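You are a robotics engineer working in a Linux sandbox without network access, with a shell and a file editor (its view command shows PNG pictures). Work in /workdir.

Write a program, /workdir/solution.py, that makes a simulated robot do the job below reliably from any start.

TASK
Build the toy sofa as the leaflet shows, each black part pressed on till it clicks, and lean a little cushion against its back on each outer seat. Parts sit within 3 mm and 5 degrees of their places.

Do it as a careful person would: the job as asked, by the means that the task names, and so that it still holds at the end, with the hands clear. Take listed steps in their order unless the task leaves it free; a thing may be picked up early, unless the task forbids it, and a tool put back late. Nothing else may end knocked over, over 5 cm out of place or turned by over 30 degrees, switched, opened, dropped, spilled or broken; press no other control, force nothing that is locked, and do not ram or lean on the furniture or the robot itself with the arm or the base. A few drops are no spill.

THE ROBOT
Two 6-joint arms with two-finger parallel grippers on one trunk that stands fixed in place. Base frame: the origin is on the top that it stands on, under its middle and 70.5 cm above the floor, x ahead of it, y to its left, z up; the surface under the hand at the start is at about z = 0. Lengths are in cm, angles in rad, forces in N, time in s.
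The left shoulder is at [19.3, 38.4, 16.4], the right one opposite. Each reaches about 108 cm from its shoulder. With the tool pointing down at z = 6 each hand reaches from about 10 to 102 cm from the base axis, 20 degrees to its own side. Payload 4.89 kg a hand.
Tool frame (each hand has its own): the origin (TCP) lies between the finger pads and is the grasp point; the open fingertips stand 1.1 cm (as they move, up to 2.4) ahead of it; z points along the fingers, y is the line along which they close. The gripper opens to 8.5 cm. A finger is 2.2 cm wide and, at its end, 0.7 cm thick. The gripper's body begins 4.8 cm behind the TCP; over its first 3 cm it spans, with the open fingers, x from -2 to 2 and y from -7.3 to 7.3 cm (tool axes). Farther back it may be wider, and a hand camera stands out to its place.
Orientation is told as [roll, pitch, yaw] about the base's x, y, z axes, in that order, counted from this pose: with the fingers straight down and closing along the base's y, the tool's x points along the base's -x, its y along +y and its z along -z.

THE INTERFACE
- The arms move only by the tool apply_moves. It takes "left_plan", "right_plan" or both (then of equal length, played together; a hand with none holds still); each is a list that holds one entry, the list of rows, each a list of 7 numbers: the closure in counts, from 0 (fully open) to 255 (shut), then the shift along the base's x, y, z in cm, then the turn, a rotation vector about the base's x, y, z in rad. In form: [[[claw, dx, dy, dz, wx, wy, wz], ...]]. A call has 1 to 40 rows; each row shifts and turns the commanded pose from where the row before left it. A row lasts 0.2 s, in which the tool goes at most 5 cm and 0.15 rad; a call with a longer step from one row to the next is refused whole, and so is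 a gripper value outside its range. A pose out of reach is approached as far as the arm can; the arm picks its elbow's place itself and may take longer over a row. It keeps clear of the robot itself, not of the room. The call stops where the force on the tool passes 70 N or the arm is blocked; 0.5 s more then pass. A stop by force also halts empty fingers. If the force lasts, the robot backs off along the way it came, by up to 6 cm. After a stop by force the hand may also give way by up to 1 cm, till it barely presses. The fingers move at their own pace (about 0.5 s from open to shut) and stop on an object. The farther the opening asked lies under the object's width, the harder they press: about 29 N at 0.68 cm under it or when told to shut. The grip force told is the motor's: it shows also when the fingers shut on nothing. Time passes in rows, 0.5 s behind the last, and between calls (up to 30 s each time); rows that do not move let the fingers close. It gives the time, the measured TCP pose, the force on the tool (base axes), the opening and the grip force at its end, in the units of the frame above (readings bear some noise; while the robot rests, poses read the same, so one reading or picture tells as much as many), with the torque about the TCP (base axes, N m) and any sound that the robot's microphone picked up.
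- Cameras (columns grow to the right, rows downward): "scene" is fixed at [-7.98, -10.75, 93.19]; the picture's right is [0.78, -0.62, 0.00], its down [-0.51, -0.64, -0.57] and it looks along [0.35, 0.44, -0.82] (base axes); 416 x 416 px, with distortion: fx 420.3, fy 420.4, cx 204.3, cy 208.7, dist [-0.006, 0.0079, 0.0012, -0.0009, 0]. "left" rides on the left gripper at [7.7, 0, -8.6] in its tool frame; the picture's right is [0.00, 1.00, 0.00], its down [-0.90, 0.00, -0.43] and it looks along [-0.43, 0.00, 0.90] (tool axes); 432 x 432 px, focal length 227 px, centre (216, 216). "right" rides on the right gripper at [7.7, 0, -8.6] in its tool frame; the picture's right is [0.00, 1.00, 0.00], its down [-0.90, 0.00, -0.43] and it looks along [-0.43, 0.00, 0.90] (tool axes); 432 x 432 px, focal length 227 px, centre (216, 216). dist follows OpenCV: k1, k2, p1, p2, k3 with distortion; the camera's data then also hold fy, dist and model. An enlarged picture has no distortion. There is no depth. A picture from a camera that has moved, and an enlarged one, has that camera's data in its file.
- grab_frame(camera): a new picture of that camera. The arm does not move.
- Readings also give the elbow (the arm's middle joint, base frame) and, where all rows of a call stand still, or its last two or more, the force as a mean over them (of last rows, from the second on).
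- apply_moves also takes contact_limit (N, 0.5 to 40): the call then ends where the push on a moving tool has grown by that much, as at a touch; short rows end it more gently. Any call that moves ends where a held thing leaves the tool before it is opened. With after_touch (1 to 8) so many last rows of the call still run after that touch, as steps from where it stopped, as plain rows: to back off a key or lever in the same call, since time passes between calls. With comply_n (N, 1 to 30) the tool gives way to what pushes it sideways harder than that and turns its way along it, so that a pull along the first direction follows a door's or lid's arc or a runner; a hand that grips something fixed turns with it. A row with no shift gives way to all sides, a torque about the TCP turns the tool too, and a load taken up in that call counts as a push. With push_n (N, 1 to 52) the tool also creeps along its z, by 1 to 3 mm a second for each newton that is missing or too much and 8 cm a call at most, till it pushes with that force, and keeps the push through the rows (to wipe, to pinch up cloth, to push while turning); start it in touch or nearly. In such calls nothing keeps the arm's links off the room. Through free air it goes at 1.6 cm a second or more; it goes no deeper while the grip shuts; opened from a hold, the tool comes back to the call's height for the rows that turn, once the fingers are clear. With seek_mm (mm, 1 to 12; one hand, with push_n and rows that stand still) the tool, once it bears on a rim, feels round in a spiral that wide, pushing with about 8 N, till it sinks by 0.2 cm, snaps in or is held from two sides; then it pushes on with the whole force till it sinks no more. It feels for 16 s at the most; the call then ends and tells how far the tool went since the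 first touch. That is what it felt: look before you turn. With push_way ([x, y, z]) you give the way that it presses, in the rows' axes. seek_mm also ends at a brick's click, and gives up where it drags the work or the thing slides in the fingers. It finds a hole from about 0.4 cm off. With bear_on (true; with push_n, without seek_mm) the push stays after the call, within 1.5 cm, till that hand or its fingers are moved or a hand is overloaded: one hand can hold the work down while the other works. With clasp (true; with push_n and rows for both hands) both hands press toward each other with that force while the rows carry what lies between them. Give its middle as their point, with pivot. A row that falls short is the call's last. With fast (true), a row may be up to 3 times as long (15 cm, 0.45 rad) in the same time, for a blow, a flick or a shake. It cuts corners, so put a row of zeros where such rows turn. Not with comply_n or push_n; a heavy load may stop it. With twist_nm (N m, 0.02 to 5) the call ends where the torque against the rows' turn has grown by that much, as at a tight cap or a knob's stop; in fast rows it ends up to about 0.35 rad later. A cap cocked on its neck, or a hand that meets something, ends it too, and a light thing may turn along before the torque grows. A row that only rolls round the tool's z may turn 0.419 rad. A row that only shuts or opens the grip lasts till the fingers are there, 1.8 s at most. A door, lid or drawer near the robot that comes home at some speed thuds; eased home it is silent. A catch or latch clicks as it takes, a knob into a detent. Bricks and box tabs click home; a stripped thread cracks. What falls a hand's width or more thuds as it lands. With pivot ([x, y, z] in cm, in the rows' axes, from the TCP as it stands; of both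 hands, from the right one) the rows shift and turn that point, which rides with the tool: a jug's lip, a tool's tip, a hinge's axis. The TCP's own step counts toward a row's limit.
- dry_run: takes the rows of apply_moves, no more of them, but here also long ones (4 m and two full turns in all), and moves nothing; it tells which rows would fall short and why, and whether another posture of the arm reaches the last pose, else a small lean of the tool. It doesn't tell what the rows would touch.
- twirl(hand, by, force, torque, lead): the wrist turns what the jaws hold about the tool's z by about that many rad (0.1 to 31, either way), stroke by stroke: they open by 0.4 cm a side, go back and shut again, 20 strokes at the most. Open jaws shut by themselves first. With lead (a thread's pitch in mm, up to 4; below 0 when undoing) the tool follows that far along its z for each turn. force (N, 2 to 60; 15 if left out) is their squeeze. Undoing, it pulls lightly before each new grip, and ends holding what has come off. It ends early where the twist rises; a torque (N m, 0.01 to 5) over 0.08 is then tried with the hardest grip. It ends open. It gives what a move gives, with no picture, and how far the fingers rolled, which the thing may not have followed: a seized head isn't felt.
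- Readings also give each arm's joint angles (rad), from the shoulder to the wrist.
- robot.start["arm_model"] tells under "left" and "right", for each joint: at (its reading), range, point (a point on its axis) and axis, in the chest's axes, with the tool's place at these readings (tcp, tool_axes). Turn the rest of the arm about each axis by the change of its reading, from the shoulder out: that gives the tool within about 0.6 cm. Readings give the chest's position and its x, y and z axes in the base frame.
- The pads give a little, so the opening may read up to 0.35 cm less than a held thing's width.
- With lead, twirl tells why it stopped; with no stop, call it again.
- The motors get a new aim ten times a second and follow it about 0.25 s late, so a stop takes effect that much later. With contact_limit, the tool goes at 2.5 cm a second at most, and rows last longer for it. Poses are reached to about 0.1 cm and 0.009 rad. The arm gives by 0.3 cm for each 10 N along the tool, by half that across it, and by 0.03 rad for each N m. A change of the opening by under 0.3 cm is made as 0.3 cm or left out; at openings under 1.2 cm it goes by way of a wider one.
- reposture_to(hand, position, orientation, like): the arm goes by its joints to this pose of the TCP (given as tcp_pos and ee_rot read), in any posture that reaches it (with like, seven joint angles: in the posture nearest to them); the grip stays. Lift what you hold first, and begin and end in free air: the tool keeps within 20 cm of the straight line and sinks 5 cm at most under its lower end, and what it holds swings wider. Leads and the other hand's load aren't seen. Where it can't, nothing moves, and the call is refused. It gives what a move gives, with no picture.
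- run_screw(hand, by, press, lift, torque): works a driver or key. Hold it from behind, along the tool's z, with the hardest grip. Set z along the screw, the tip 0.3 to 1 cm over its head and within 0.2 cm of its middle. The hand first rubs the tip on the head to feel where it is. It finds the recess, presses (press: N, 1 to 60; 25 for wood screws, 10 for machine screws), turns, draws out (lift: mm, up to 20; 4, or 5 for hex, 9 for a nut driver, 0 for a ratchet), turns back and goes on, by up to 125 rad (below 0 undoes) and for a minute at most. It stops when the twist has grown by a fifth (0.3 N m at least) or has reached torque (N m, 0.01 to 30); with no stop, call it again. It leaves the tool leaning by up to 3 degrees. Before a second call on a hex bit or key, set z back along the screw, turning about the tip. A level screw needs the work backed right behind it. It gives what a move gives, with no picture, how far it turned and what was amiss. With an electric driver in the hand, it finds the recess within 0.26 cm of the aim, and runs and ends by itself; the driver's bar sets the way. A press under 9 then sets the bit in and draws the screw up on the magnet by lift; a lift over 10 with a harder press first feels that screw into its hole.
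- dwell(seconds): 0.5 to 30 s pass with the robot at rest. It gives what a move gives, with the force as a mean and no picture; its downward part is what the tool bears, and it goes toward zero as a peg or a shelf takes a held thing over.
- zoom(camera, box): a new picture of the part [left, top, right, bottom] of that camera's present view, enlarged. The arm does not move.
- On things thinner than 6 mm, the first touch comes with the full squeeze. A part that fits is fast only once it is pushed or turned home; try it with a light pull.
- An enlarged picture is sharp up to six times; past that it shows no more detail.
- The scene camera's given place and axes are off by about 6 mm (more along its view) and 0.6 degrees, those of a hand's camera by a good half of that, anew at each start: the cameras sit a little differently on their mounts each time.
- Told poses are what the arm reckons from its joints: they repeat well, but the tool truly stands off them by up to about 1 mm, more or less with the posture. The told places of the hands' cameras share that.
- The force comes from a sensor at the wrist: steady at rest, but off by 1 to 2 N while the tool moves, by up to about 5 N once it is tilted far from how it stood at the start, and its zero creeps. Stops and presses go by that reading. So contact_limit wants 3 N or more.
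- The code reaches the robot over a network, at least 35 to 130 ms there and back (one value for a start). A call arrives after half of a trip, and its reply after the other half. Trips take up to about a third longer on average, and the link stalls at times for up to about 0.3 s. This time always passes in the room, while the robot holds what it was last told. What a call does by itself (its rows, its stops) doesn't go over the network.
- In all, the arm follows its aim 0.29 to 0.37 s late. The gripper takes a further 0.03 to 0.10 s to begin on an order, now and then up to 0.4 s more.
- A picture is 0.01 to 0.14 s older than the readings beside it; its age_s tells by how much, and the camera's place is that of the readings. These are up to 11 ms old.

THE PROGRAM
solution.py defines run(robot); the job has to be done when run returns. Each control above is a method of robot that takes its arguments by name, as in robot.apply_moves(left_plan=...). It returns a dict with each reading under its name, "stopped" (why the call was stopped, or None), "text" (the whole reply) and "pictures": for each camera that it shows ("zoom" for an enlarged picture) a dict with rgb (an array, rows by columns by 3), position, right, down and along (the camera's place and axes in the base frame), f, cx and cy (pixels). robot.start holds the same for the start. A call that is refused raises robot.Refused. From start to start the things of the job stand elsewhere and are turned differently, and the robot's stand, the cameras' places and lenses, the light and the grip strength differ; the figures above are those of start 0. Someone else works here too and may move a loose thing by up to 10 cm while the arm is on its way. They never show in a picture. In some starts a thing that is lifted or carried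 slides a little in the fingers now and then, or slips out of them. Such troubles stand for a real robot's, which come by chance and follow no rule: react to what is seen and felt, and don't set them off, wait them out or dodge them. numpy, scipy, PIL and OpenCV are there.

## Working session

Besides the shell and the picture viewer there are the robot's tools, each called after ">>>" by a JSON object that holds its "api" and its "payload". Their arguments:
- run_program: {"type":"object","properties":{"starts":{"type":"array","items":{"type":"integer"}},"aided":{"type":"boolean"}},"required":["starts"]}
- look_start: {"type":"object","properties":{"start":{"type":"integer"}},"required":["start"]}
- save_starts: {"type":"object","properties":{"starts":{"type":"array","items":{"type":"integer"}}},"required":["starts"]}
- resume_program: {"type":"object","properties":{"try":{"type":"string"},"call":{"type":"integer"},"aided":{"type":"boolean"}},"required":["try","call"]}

Start 0 reads:
t: 0.0
left_tcp_pos: [29.15, 76.68, 26.46]
left_ee_rot: [-0.002, 0.0, 0.0]
left_wrist_force: [0.0, 0.0, 0.0]
left_wrist_torque: [0.0, 0.0, 0.0]
left_grip_width: 8.52
left_finger_force: 0.1
left_joint angles: [-1.311, -0.215, 0.0, 1.97, 1.756, 1.571, -1.309]
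left_elbow: [4.41, 33.1, 57.89]
right_tcp_pos: [38.67, 3.7, 34.93]
right_ee_rot: [0.0, 0.0, 0.0]
right_wrist_force: [0.0, 0.0, 0.0]
right_wrist_torque: [0.0, 0.0, 0.0]
right_grip_width: 8.52
right_finger_force: 0.1
right_joint angles: [0.709, 0.127, 0.0, 1.429, 1.557, 1.571, 0.709]
right_elbow: [9.6, -38.01, 58.6]
chest position: [-0.0, 0.01, 16.39]
chest axes: [[1.0, -0.0002, 0.0], [0.0002, 1.0, 0.0], [0.0, 0.0, 1.0]]
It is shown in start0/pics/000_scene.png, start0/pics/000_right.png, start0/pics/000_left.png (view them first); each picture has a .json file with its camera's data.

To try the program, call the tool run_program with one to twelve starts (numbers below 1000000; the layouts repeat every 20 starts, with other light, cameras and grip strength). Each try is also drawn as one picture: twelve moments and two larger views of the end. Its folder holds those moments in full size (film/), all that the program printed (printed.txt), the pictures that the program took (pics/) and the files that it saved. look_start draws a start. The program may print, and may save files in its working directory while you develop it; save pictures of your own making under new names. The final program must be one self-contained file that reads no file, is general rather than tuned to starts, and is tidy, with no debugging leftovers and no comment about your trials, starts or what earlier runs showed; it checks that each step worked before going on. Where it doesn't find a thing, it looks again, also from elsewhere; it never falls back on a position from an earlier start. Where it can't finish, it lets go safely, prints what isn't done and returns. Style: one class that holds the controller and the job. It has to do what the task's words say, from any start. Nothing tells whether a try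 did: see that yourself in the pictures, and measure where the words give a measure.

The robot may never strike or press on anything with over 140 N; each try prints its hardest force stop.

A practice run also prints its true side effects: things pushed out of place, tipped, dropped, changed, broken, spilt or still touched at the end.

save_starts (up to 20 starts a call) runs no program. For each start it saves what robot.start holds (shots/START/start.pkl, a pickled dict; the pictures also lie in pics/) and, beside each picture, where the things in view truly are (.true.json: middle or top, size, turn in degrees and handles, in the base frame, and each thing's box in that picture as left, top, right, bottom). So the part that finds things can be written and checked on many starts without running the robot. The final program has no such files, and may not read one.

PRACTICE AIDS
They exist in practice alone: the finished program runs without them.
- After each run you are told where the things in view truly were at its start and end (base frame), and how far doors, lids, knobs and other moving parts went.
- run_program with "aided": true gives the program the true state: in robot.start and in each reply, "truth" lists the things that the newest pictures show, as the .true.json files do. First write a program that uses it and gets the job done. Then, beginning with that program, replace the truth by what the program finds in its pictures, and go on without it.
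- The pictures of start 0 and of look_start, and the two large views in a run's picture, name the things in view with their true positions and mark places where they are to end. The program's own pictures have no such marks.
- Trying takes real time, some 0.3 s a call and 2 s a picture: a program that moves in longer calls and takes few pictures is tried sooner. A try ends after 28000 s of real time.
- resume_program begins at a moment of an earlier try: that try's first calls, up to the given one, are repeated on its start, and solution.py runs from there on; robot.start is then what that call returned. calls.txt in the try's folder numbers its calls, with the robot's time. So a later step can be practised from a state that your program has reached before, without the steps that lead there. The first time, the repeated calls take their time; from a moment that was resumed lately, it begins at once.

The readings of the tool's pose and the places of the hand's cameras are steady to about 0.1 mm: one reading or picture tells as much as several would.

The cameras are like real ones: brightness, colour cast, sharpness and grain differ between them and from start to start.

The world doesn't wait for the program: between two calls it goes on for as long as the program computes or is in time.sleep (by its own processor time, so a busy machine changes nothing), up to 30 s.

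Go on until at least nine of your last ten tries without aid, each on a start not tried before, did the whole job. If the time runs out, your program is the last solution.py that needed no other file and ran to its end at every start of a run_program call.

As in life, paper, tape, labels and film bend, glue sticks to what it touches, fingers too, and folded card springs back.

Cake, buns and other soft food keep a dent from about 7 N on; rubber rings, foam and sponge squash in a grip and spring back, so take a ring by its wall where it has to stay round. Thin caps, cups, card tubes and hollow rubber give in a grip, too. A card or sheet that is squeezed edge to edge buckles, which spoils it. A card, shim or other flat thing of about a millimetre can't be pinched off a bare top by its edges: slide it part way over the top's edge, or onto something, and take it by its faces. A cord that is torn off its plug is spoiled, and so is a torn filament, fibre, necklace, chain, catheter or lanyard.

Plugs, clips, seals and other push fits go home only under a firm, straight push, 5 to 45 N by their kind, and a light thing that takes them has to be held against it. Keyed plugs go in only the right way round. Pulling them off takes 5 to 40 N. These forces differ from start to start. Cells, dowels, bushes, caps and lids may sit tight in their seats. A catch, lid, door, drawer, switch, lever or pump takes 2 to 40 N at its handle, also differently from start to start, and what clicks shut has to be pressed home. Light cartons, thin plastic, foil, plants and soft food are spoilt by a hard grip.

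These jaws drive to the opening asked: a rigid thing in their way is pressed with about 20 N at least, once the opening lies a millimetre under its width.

```bash
cd /workdir; ls -laR . | head -50; cat start0/pics/*.json; nproc; free -g; python3 -c "import cv2, numpy, scipy; print(cv2.__version__, numpy.__version__, scipy.__version__)"; python3 --version
```

```text
.:
total 16
drwxr-xr-x  4 agent agent 4096 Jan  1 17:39 .
drwxr-xr-x 22 root  root  4096 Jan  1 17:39 ..
drwxr-xr-x  2 agent agent 4096 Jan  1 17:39 pics
drwxr-xr-x  3 agent agent 4096 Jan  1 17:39 start0

./pics:
total 8
drwxr-xr-x 2 agent agent 4096 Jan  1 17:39 .
drwxr-xr-x 4 agent agent 4096 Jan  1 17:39 ..

./start0:
total 12
drwxr-xr-x 3 agent agent 4096 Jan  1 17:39 .
drwxr-xr-x 4 agent agent 4096 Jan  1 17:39 ..
drwxr-xr-x 2 agent agent 4096 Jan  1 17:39 pics

./start0/pics:
total 740
drwxr-xr-x 2 agent agent   4096 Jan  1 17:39 .
drwxr-xr-x 3 agent agent   4096 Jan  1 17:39 ..
-rw-r--r-- 1 agent agent    190 Jan  1  1970 000_left.json
-rw-r--r-- 1 agent agent 260233 Jan  1  1970 000_left.png
-rw-r--r-- 1 agent agent    193 Jan  1  1970 000_right.json
-rw-r--r-- 1 agent agent 220248 Jan  1  1970 000_right.png
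-rw-r--r-- 1 agent agent    272 Jan  1  1970 000_scene.json
-rw-r--r-- 1 agent agent 252090 Jan  1  1970 000_scene.png
{"position": [21.46, 76.74, 35.13], "right": [0.0007, 1.0, -0.0015], "down": [0.9026, 0.0, 0.4305], "along": [0.4305, -0.0015, -0.9026], "f": 226.6, "cx": 216.0, "cy": 216.0, "age_s": 0.019}{"position": [31.04, 3.79, 43.48], "right": [0.0009, 1.0, -0.0005], "down": [0.9026, -0.0007, 0.4306], "along": [0.4306, -0.0008, -0.9026], "f": 226.6, "cx": 216.0, "cy": 216.0, "age_s": 0.045}{"position": [-7.98, -10.75, 93.19], "right": [0.7823, -0.6229, 0.0], "down": [-0.5126, -0.6438, -0.5681], "along": [0.3539, 0.4444, -0.823], "f": 420.3, "cx": 204.3, "cy": 208.7, "fy": 420.4, "dist": [-0.006, 0.0079, 0.0012, -0.0009, 0], "model": "radial", "age_s": 0.07}2
               total        used        free      shared  buff/cache   available
Mem:               3           0           3           0           0           3
Swap:              0           0           0
4.12.0 2.3.5 1.16.1
Python 3.13.15
```

View /workdir/start0/pics/000_scene.png

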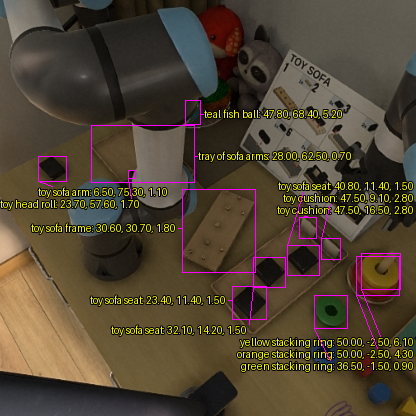

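View /workdir/start0/pics/000_right.png

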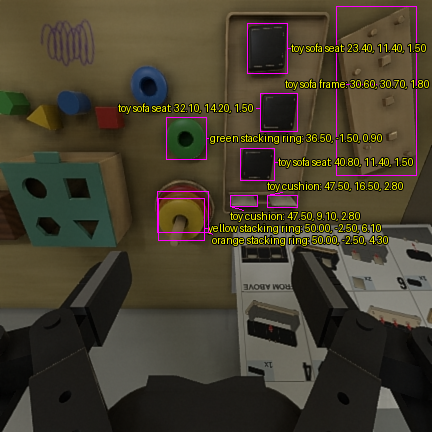

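View /workdir/start0/pics/000_left.png

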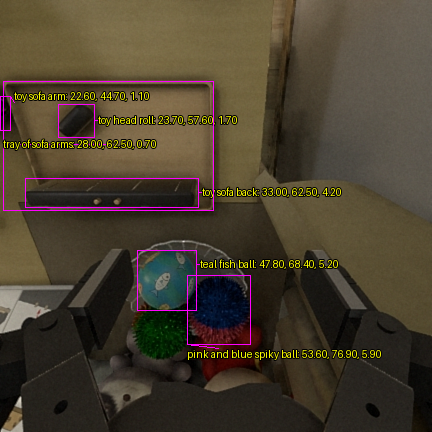

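>>> {"api": "save_starts", "payload": {"starts": [0,1,2,3,4,5,6,7,8,9,10,11,12,13,14,15,16,17,18,19]}}

```text
shots/0: start.pkl, pics/000_scene.true.json, pics/000_right.true.json, pics/000_left.true.json
shots/1: start.pkl, pics/000_scene.true.json, pics/000_right.true.json, pics/000_left.true.json
shots/2: start.pkl, pics/000_scene.true.json, pics/000_right.true.json, pics/000_left.true.json
shots/3: start.pkl, pics/000_scene.true.json, pics/000_right.true.json, pics/000_left.true.json
shots/4: start.pkl, pics/000_scene.true.json, pics/000_right.true.json, pics/000_left.true.json
shots/5: start.pkl, pics/000_scene.true.json, pics/000_right.true.json, pics/000_left.true.json
shots/6: start.pkl, pics/000_scene.true.json, pics/000_right.true.json, pics/000_left.true.json
shots/7: start.pkl, pics/000_scene.true.json, pics/000_right.true.json, pics/000_left.true.json
shots/8: start.pkl, pics/000_scene.true.json, pics/000_right.true.json, pics/000_left.true.json
shots/9: start.pkl, pics/000_scene.true.json, pics/000_right.true.json, pics/000_left.true.json
shots/10: start.pkl, pics/000_scene.true.json, pics/000_right.true.json, pics/000_left.true.json
shots/11: start.pkl, pics/000_scene.true.json, pics/000_right.true.json, pics/000_left.true.json
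shots/12: start.pkl, pics/000_scene.true.json, pics/000_right.true.json, pics/000_left.true.json
shots/13: start.pkl, pics/000_scene.true.json, pics/000_right.true.json, pics/000_left.true.json
shots/14: start.pkl, pics/000_scene.true.json, pics/000_right.true.json, pics/000_left.true.json
shots/15: start.pkl, pics/000_scene.true.json, pics/000_right.true.json, pics/000_left.true.json
shots/16: start.pkl, pics/000_scene.true.json, pics/000_right.true.json, pics/000_left.true.json
shots/17: start.pkl, pics/000_scene.true.json, pics/000_right.true.json, pics/000_left.true.json
shots/18: start.pkl, pics/000_scene.true.json, pics/000_right.true.json, pics/000_left.true.json
shots/19: start.pkl, pics/000_scene.true.json, pics/000_right.true.json, pics/000_left.true.json
```

```bash
cd /workdir; ls shots/0 shots/0/pics; for c in scene right left; do cat shots/0/pics/000_$c.true.json; echo; done; python3 -c "
import pickle
s=pickle.load(open('shots/0/start.pkl','rb'))
for k,v in s.items():
    if k=='pictures':
        for c,p in v.items(): print(c,{a:(b.shape if a=='rgb' else b) for a,b in p.items()})
    else: print(k,':',v)
"
```

```text
shots/0:
pics
start.pkl

shots/0/pics:
000_left.json
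000_left.png
000_left.true.json
000_right.json
000_right.png
000_right.true.json
000_scene.json
000_scene.png
000_scene.true.json
{"time_s": 0.0, "things": [{"name": "toy sofa frame", "centre": [30.6, 30.7, 1.8], "size": [22.2, 9.4, 3.5], "yaw": -156.0, "tilt": 0, "foot_top_z": [0.0, 3.5], "box": [182, 189, 255, 272]}, {"name": "toy cushion", "centre": [47.5, 16.5, 2.8], "size": [4.6, 4.6, 1.5], "yaw": -90.0, "tilt": 90, "foot_top_z": [0.5, 5.1], "box": [299, 217, 316, 238]}, {"name": "toy cushion", "centre": [47.5, 9.1, 2.8], "size": [4.6, 4.6, 1.5], "yaw": -90.0, "tilt": 90, "foot_top_z": [0.5, 5.1], "box": [321, 238, 340, 259]}, {"name": "toy sofa seat", "centre": [23.4, 11.4, 1.5], "size": [5.6, 5.6, 2.0], "yaw": -86.0, "tilt": 0, "foot_top_z": [0.5, 2.5], "box": [232, 286, 266, 319]}, {"name": "toy sofa seat", "centre": [32.1, 14.2, 1.5], "size": [5.6, 5.6, 2.0], "yaw": -89.0, "tilt": 0, "foot_top_z": [0.5, 2.5], "box": [253, 257, 285, 287]}, {"name": "toy sofa seat", "centre": [40.8, 11.4, 1.5], "size": [5.6, 5.6, 2.0], "yaw": -92.0, "tilt": 0, "foot_top_z": [0.5, 2.5], "box": [287, 245, 319, 275]}, {"name": "toy sofa arm", "centre": [6.5, 75.3, 1.1], "size": [2.2, 6.6, 4.6], "yaw": -174.0, "tilt": 90, "foot_top_z": [0.0, 2.2], "box": [38, 156, 66, 181]}, {"name": "toy sofa arm", "centre": [22.6, 44.7, 1.1], "size": [2.2, 6.6, 4.6], "yaw": -132.0, "tilt": 90, "foot_top_z": [0.0, 2.2]}, {"name": "toy sofa back", "centre": [33.0, 62.5, 4.2], "size": [22.2, 2.2, 7.4], "yaw": -90.0, "tilt": 0, "foot_top_z": [0.5, 7.9]}, {"name": "toy head roll", "centre": [23.7, 57.6, 1.7], "size": [5.2, 2.2, 2.4], "yaw": 127.0, "tilt": 0, "foot_top_z": [0.5, 2.9], "box": [128, 170, 135, 178]}, {"name": "teal fish ball", "centre": [47.8, 68.4, 5.2], "size": [9.5, 9.5, 9.5], "yaw": -90.0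, "tilt": 0, "foot_top_z": [0.4, 9.9], "box": [185, 100, 200, 124]}, {"name": "tray of sofa arms", "centre": [28.0, 62.5, 0.7], "size": [27.0, 18.0, 1.4], "yaw": -90.0, "tilt": 0, "foot_top_z": [0.0, 1.4], "box": [91, 125, 194, 182]}, {"name": "yellow stacking ring", "centre": [50.0, -2.5, 6.1], "size": [8.4, 8.4, 1.8], "yaw": -90.0, "tilt": 0, "foot_top_z": [5.2, 7.0], "box": [361, 253, 400, 289]}, {"name": "pink and blue spiky ball", "centre": [53.6, 76.9, 5.9], "size": [10.9, 10.9, 10.9], "yaw": 13.0, "tilt": 83, "foot_top_z": [-0.4, 12.1]}, {"name": "orange stacking ring", "centre": [50.0, -2.5, 4.3], "size": [9.6, 9.6, 1.8], "yaw": -90.0, "tilt": 0, "foot_top_z": [3.4, 5.2], "box": [356, 256, 399, 295]}, {"name": "green stacking ring", "centre": [36.5, -1.5, 0.9], "size": [7.2, 7.2, 1.8], "yaw": -90.0, "tilt": 0, "foot_top_z": [0.0, 1.8], "box": [314, 295, 347, 328]}]}
{"time_s": 0.0, "things": [{"name": "toy sofa frame", "centre": [30.6, 30.7, 1.8], "size": [22.2, 9.4, 3.5], "yaw": -156.0, "tilt": 0, "foot_top_z": [0.0, 3.5], "box": [336, 6, 416, 175]}, {"name": "toy cushion", "centre": [47.5, 16.5, 2.8], "size": [4.6, 4.6, 1.5], "yaw": -90.0, "tilt": 90, "foot_top_z": [0.5, 5.1], "box": [267, 195, 297, 207]}, {"name": "toy cushion", "centre": [47.5, 9.1, 2.8], "size": [4.6, 4.6, 1.5], "yaw": -90.0, "tilt": 90, "foot_top_z": [0.5, 5.1], "box": [230, 195, 257, 206]}, {"name": "toy sofa seat", "centre": [23.4, 11.4, 1.5], "size": [5.6, 5.6, 2.0], "yaw": -86.0, "tilt": 0, "foot_top_z": [0.5, 2.5], "box": [247, 23, 287, 73]}, {"name": "toy sofa seat", "centre": [32.1, 14.2, 1.5], "size": [5.6, 5.6, 2.0], "yaw": -89.0, "tilt": 0, "foot_top_z": [0.5, 2.5], "box": [260, 93, 297, 131]}, {"name": "toy sofa seat", "centre": [40.8, 11.4, 1.5], "size": [5.6, 5.6, 2.0], "yaw":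 -92.0, "tilt": 0, "foot_top_z": [0.5, 2.5], "box": [240, 148, 274, 180]}, {"name": "toy sofa arm", "centre": [6.5, 75.3, 1.1], "size": [2.2, 6.6, 4.6], "yaw": -174.0, "tilt": 90, "foot_top_z": [0.0, 2.2]}, {"name": "toy sofa arm", "centre": [22.6, 44.7, 1.1], "size": [2.2, 6.6, 4.6], "yaw": -132.0, "tilt": 90, "foot_top_z": [0.0, 2.2]}, {"name": "toy sofa back", "centre": [33.0, 62.5, 4.2], "size": [22.2, 2.2, 7.4], "yaw": -90.0, "tilt": 0, "foot_top_z": [0.5, 7.9]}, {"name": "toy head roll", "centre": [23.7, 57.6, 1.7], "size": [5.2, 2.2, 2.4], "yaw": 127.0, "tilt": 0, "foot_top_z": [0.5, 2.9]}, {"name": "teal fish ball", "centre": [47.8, 68.4, 5.2], "size": [9.5, 9.5, 9.5], "yaw": -90.0, "tilt": 0, "foot_top_z": [0.4, 9.9]}, {"name": "tray of sofa arms", "centre": [28.0, 62.5, 0.7], "size": [27.0, 18.0, 1.4], "yaw": -90.0, "tilt": 0, "foot_top_z": [0.0, 1.4]}, {"name": "yellow stacking ring", "centre": [50.0, -2.5, 6.1], "size": [8.4, 8.4, 1.8], "yaw": -90.0, "tilt": 0, "foot_top_z": [5.2, 7.0], "box": [158, 198, 204, 240]}, {"name": "pink and blue spiky ball", "centre": [53.6, 76.9, 5.9], "size": [10.9, 10.9, 10.9], "yaw": 13.0, "tilt": 83, "foot_top_z": [-0.4, 12.1]}, {"name": "orange stacking ring", "centre": [50.0, -2.5, 4.3], "size": [9.6, 9.6, 1.8], "yaw": -90.0, "tilt": 0, "foot_top_z": [3.4, 5.2], "box": [157, 191, 208, 232]}, {"name": "green stacking ring", "centre": [36.5, -1.5, 0.9], "size": [7.2, 7.2, 1.8], "yaw": -90.0, "tilt": 0, "foot_top_z": [0.0, 1.8], "box": [166, 117, 206, 159]}]}
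{"time_s": 0.0, "things": [{"name": "toy sofa frame", "centre": [30.6, 30.7, 1.8], "size": [22.2, 9.4, 3.5], "yaw": -156.0, "tilt": 0, "foot_top_z": [0.0, 3.5]}, {"name": "toy cushion", "centre": [47.5, 16.5, 2.8], "size": [4.6, 4.6, 1.5], "yaw": -90.0, "tilt": 90, "foot_top_z": [0.5, 5.1]}, {"name": "toy cushion", "centre": [47.5, 9.1, 2.8], "size": [4.6, 4.6, 1.5], "yaw": -90.0, "tilt": 90, "foot_top_z": [0.5, 5.1]}, {"name": "toy sofa seat", "centre": [23.4, 11.4, 1.5], "size": [5.6, 5.6, 2.0], "yaw": -86.0, "tilt": 0, "foot_top_z": [0.5, 2.5]}, {"name": "toy sofa seat", "centre": [32.1, 14.2, 1.5], "size": [5.6, 5.6, 2.0], "yaw": -89.0, "tilt": 0, "foot_top_z": [0.5, 2.5]}, {"name": "toy sofa seat", "centre": [40.8, 11.4, 1.5], "size": [5.6, 5.6, 2.0], "yaw": -92.0, "tilt": 0, "foot_top_z": [0.5, 2.5]}, {"name": "toy sofa arm", "centre": [6.5, 75.3, 1.1], "size": [2.2, 6.6, 4.6], "yaw": -174.0, "tilt": 90, "foot_top_z": [0.0, 2.2]}, {"name": "toy sofa arm", "centre": [22.6, 44.7, 1.1], "size": [2.2, 6.6, 4.6], "yaw": -132.0, "tilt": 90, "foot_top_z": [0.0, 2.2], "box": [0, 96, 10, 130]}, {"name": "toy sofa back", "centre": [33.0, 62.5, 4.2], "size": [22.2, 2.2, 7.4], "yaw": -90.0, "tilt": 0, "foot_top_z": [0.5, 7.9], "box": [25, 178, 198, 207]}, {"name": "toy head roll", "centre": [23.7, 57.6, 1.7], "size": [5.2, 2.2, 2.4], "yaw": 127.0, "tilt": 0, "foot_top_z": [0.5, 2.9], "box": [58, 104, 94, 137]}, {"name": "teal fish ball", "centre": [47.8, 68.4, 5.2], "size": [9.5, 9.5, 9.5], "yaw": -90.0, "tilt": 0, "foot_top_z": [0.4, 9.9], "box": [137, 250, 196, 310]}, {"name": "tray of sofa arms", "centre": [28.0, 62.5, 0.7], "size": [27.0, 18.0, 1.4], "yaw": -90.0, "tilt": 0, "foot_top_z": [0.0, 1.4], "box": [3, 81, 213, 210]}, {"name": "yellow stacking ring", "centre": [50.0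, -2.5, 6.1], "size": [8.4, 8.4, 1.8], "yaw": -90.0, "tilt": 0, "foot_top_z": [5.2, 7.0]}, {"name": "pink and blue spiky ball", "centre": [53.6, 76.9, 5.9], "size": [10.9, 10.9, 10.9], "yaw": 13.0, "tilt": 83, "foot_top_z": [-0.4, 12.1], "box": [187, 275, 250, 344]}, {"name": "orange stacking ring", "centre": [50.0, -2.5, 4.3], "size": [9.6, 9.6, 1.8], "yaw": -90.0, "tilt": 0, "foot_top_z": [3.4, 5.2]}, {"name": "green stacking ring", "centre": [36.5, -1.5, 0.9], "size": [7.2, 7.2, 1.8], "yaw": -90.0, "tilt": 0, "foot_top_z": [0.0, 1.8]}]}
stopped : None
text : t: 0.0
left_tcp_pos: [29.15, 76.68, 26.46]
left_ee_rot: [-0.002, 0.0, 0.0]
left_wrist_force: [0.0, 0.0, 0.0]
left_wrist_torque: [0.0, 0.0, 0.0]
left_grip_width: 8.52
left_finger_force: 0.1
left_joint angles: [-1.311, -0.215, 0.0, 1.97, 1.756, 1.571, -1.309]
left_elbow: [4.41, 33.1, 57.89]
right_tcp_pos: [38.67, 3.7, 34.93]
right_ee_rot: [0.0, 0.0, 0.0]
right_wrist_force: [0.0, 0.0, 0.0]
right_wrist_torque: [0.0, 0.0, 0.0]
right_grip_width: 8.52
right_finger_force: 0.1
right_joint angles: [0.709, 0.127, 0.0, 1.429, 1.557, 1.571, 0.709]
right_elbow: [9.6, -38.01, 58.6]
chest position: [-0.0, 0.01, 16.39]
chest axes: [[1.0, -0.0002, 0.0], [0.0002, 1.0, 0.0], [0.0, 0.0, 1.0]]
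t : 0.0
left_tcp_pos : [29.15, 76.68, 26.46]
left_ee_rot : [-0.002, 0.0, 0.0]
left_wrist_force : [0.0, 0.0, 0.0]
left_wrist_torque : [0.0, 0.0, 0.0]
left_grip_width : 8.52
left_finger_force : 0.1
left_joint angles : [-1.311, -0.215, 0.0, 1.97, 1.756, 1.571, -1.309]
left_elbow : [4.41, 33.1, 57.89]
right_tcp_pos : [38.67, 3.7, 34.93]
right_ee_rot : [0.0, 0.0, 0.0]
right_wrist_force : [0.0, 0.0, 0.0]
right_wrist_torque : [0.0, 0.0, 0.0]
right_grip_width : 8.52
right_finger_force : 0.1
right_joint angles : [0.709, 0.127, 0.0, 1.429, 1.557, 1.571, 0.709]
right_elbow : [9.6, -38.01, 58.6]
chest position : [-0.0, 0.01, 16.39]
chest axes : [[1.0, -0.0002, 0.0], [0.0002, 1.0, 0.0], [0.0, 0.0, 1.0]]
scene {'position': array([ -7.98, -10.75,  93.19]), 'right': array([ 0.7823, -0.6229,  0.    ]), 'down': array([-0.5126, -0.6438, -0.5681]), 'along': array([ 0.3539,  0.4444, -0.823 ]), 'f': 420.3, 'cx': 204.3, 'cy': 208.7, 'fy': 420.4, 'dist': array([-0.006 ,  0.0079,  0.0012, -0.0009,  0.    ]), 'model': 'radial', 'age_s': 0.07, 'rgb': (416, 416, 3)}
right {'position': array([31.04,  3.79, 43.48]), 'right': array([ 9.e-04,  1.e+00, -5.e-04]), 'down': array([ 9.026e-01, -7.000e-04,  4.306e-01]), 'along': array([ 4.306e-01, -8.000e-04, -9.026e-01]), 'f': 226.6, 'cx': 216.0, 'cy': 216.0, 'age_s': 0.045, 'rgb': (432, 432, 3)}
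left {'position': array([21.46, 76.74, 35.13]), 'right': array([ 7.0e-04,  1.0e+00, -1.5e-03]), 'down': array([0.9026, 0.    , 0.4305]), 'along': array([ 0.4305, -0.0015, -0.9026]), 'f': 226.6, 'cx': 216.0, 'cy': 216.0, 'age_s': 0.019, 'rgb': (432, 432, 3)}
arm_model : {'left': {'at': [-1.31004, -0.2138, 0.0, 1.97065, 1.7558, 1.5701, -1.30987], 'range': [[-2.96706, 2.96706], [-1.65806, 1.95477], [0.0, 0.0], [0.03491, 2.86234], [-1.15192, 4.76475], [-2.96706, 2.96706], [-3.05433, 3.05433]], 'point': [[6.0, 42.0, 0.0], [19.33, 38.44, 0.0], [19.33, 38.44, 0.0], [4.35, 33.1, 41.54], [14.28, 70.33, 34.29], [26.55, 67.05, 34.29], [29.13, 76.7, 24.28]], 'axis': [[0.0, 0.0, -1.0], [-0.9662, 0.2578, 0.0], [0.0, 0.0, 0.0], [-0.9662, 0.2578, 0.0], [0.9662, -0.2578, 0.0], [0.2578, 0.9662, -0.001], [-0.0004, 0.0012, 1.0]], 'slides': [False, False, False, False, False, False, False], 'tcp': [29.14, 76.69, 10.07], 'tool_axes': [[-1.0, -0.0002, -0.0004], [-0.0002, 1.0, -0.0012], [0.0004, -0.0012, -1.0]]}, 'right': {'at': [0.70948, 0.12671, 0.0, 1.4296, 1.55648, 1.57115, 0.70948], 'range': [[-2.96706, 2.96706], [-1.65806, 1.95477], [0.0, 0.0], [0.03491, 2.86234], [-1.15192, 4.76475], [-2.96706, 2.96706], [-3.05433, 3.05433]], 'point': [[6.0, -42.0, 0.0], [-2.99, -31.53, 0.0], [-2.99, -31.53, 0.0], [9.62, -37.97, 42.16], [39.35, -12.44, 42.73], [31.08, -2.8, 42.73], [38.67, 3.71, 32.74]], 'axis': [[0.0, 0.0, 1.0], [-0.6514, 0.7587, 0.0], [0.0, 0.0, 0.0], [-0.6514, 0.7587, 0.0], [0.6514, -0.7587, 0.0], [-0.7587, -0.6514, -0.0003], [0.0005, -0.0001, -1.0]], 'slides': [False, False, False, False, False, False, False], 'tcp': [38.68, 3.71, 18.53], 'tool_axes': [[-1.0, -0.0001, -0.0005], [-0.0001, 1.0, -0.0001], [0.0005, -0.0001, -1.0]]}}
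```

```bash
cd /workdir; mkdir -p v; cat > mont.py <<'E'
import sys,cv2,numpy as np
def mont(files,cols,out,scale=1.0,labels=None):
    ims=[]
    for i,f in enumerate(files):
        im=cv2.imread(f) if isinstance(f,str) else f
        im=cv2.resize(im,(int(432*scale),int(432*scale)),interpolation=cv2.INTER_CUBIC if scale>1 else cv2.INTER_AREA)
        if labels: cv2.putText(im,str(labels[i]),(5,20),0,0.6,(0,255,255),2)
        ims.append(im)
    while len(ims)%cols: ims.append(np.zeros_like(ims[0]))
    cv2.imwrite(out,np.vstack([np.hstack(ims[i:i+cols]) for i in range(0,len(ims),cols)]))
E
python3 -c "
from mont import *
for g in range(5):
    fs=[f'shots/{s}/pics/000_{c}.png' for c in ('scene','right','left') for s in range(4*g,4*g+4)]
    mont(fs,4,f'v/m{g}.png',1,[f.split('/')[1]+f.split('_')[1][0] for f in fs])
"
```

```text
(no output)
```

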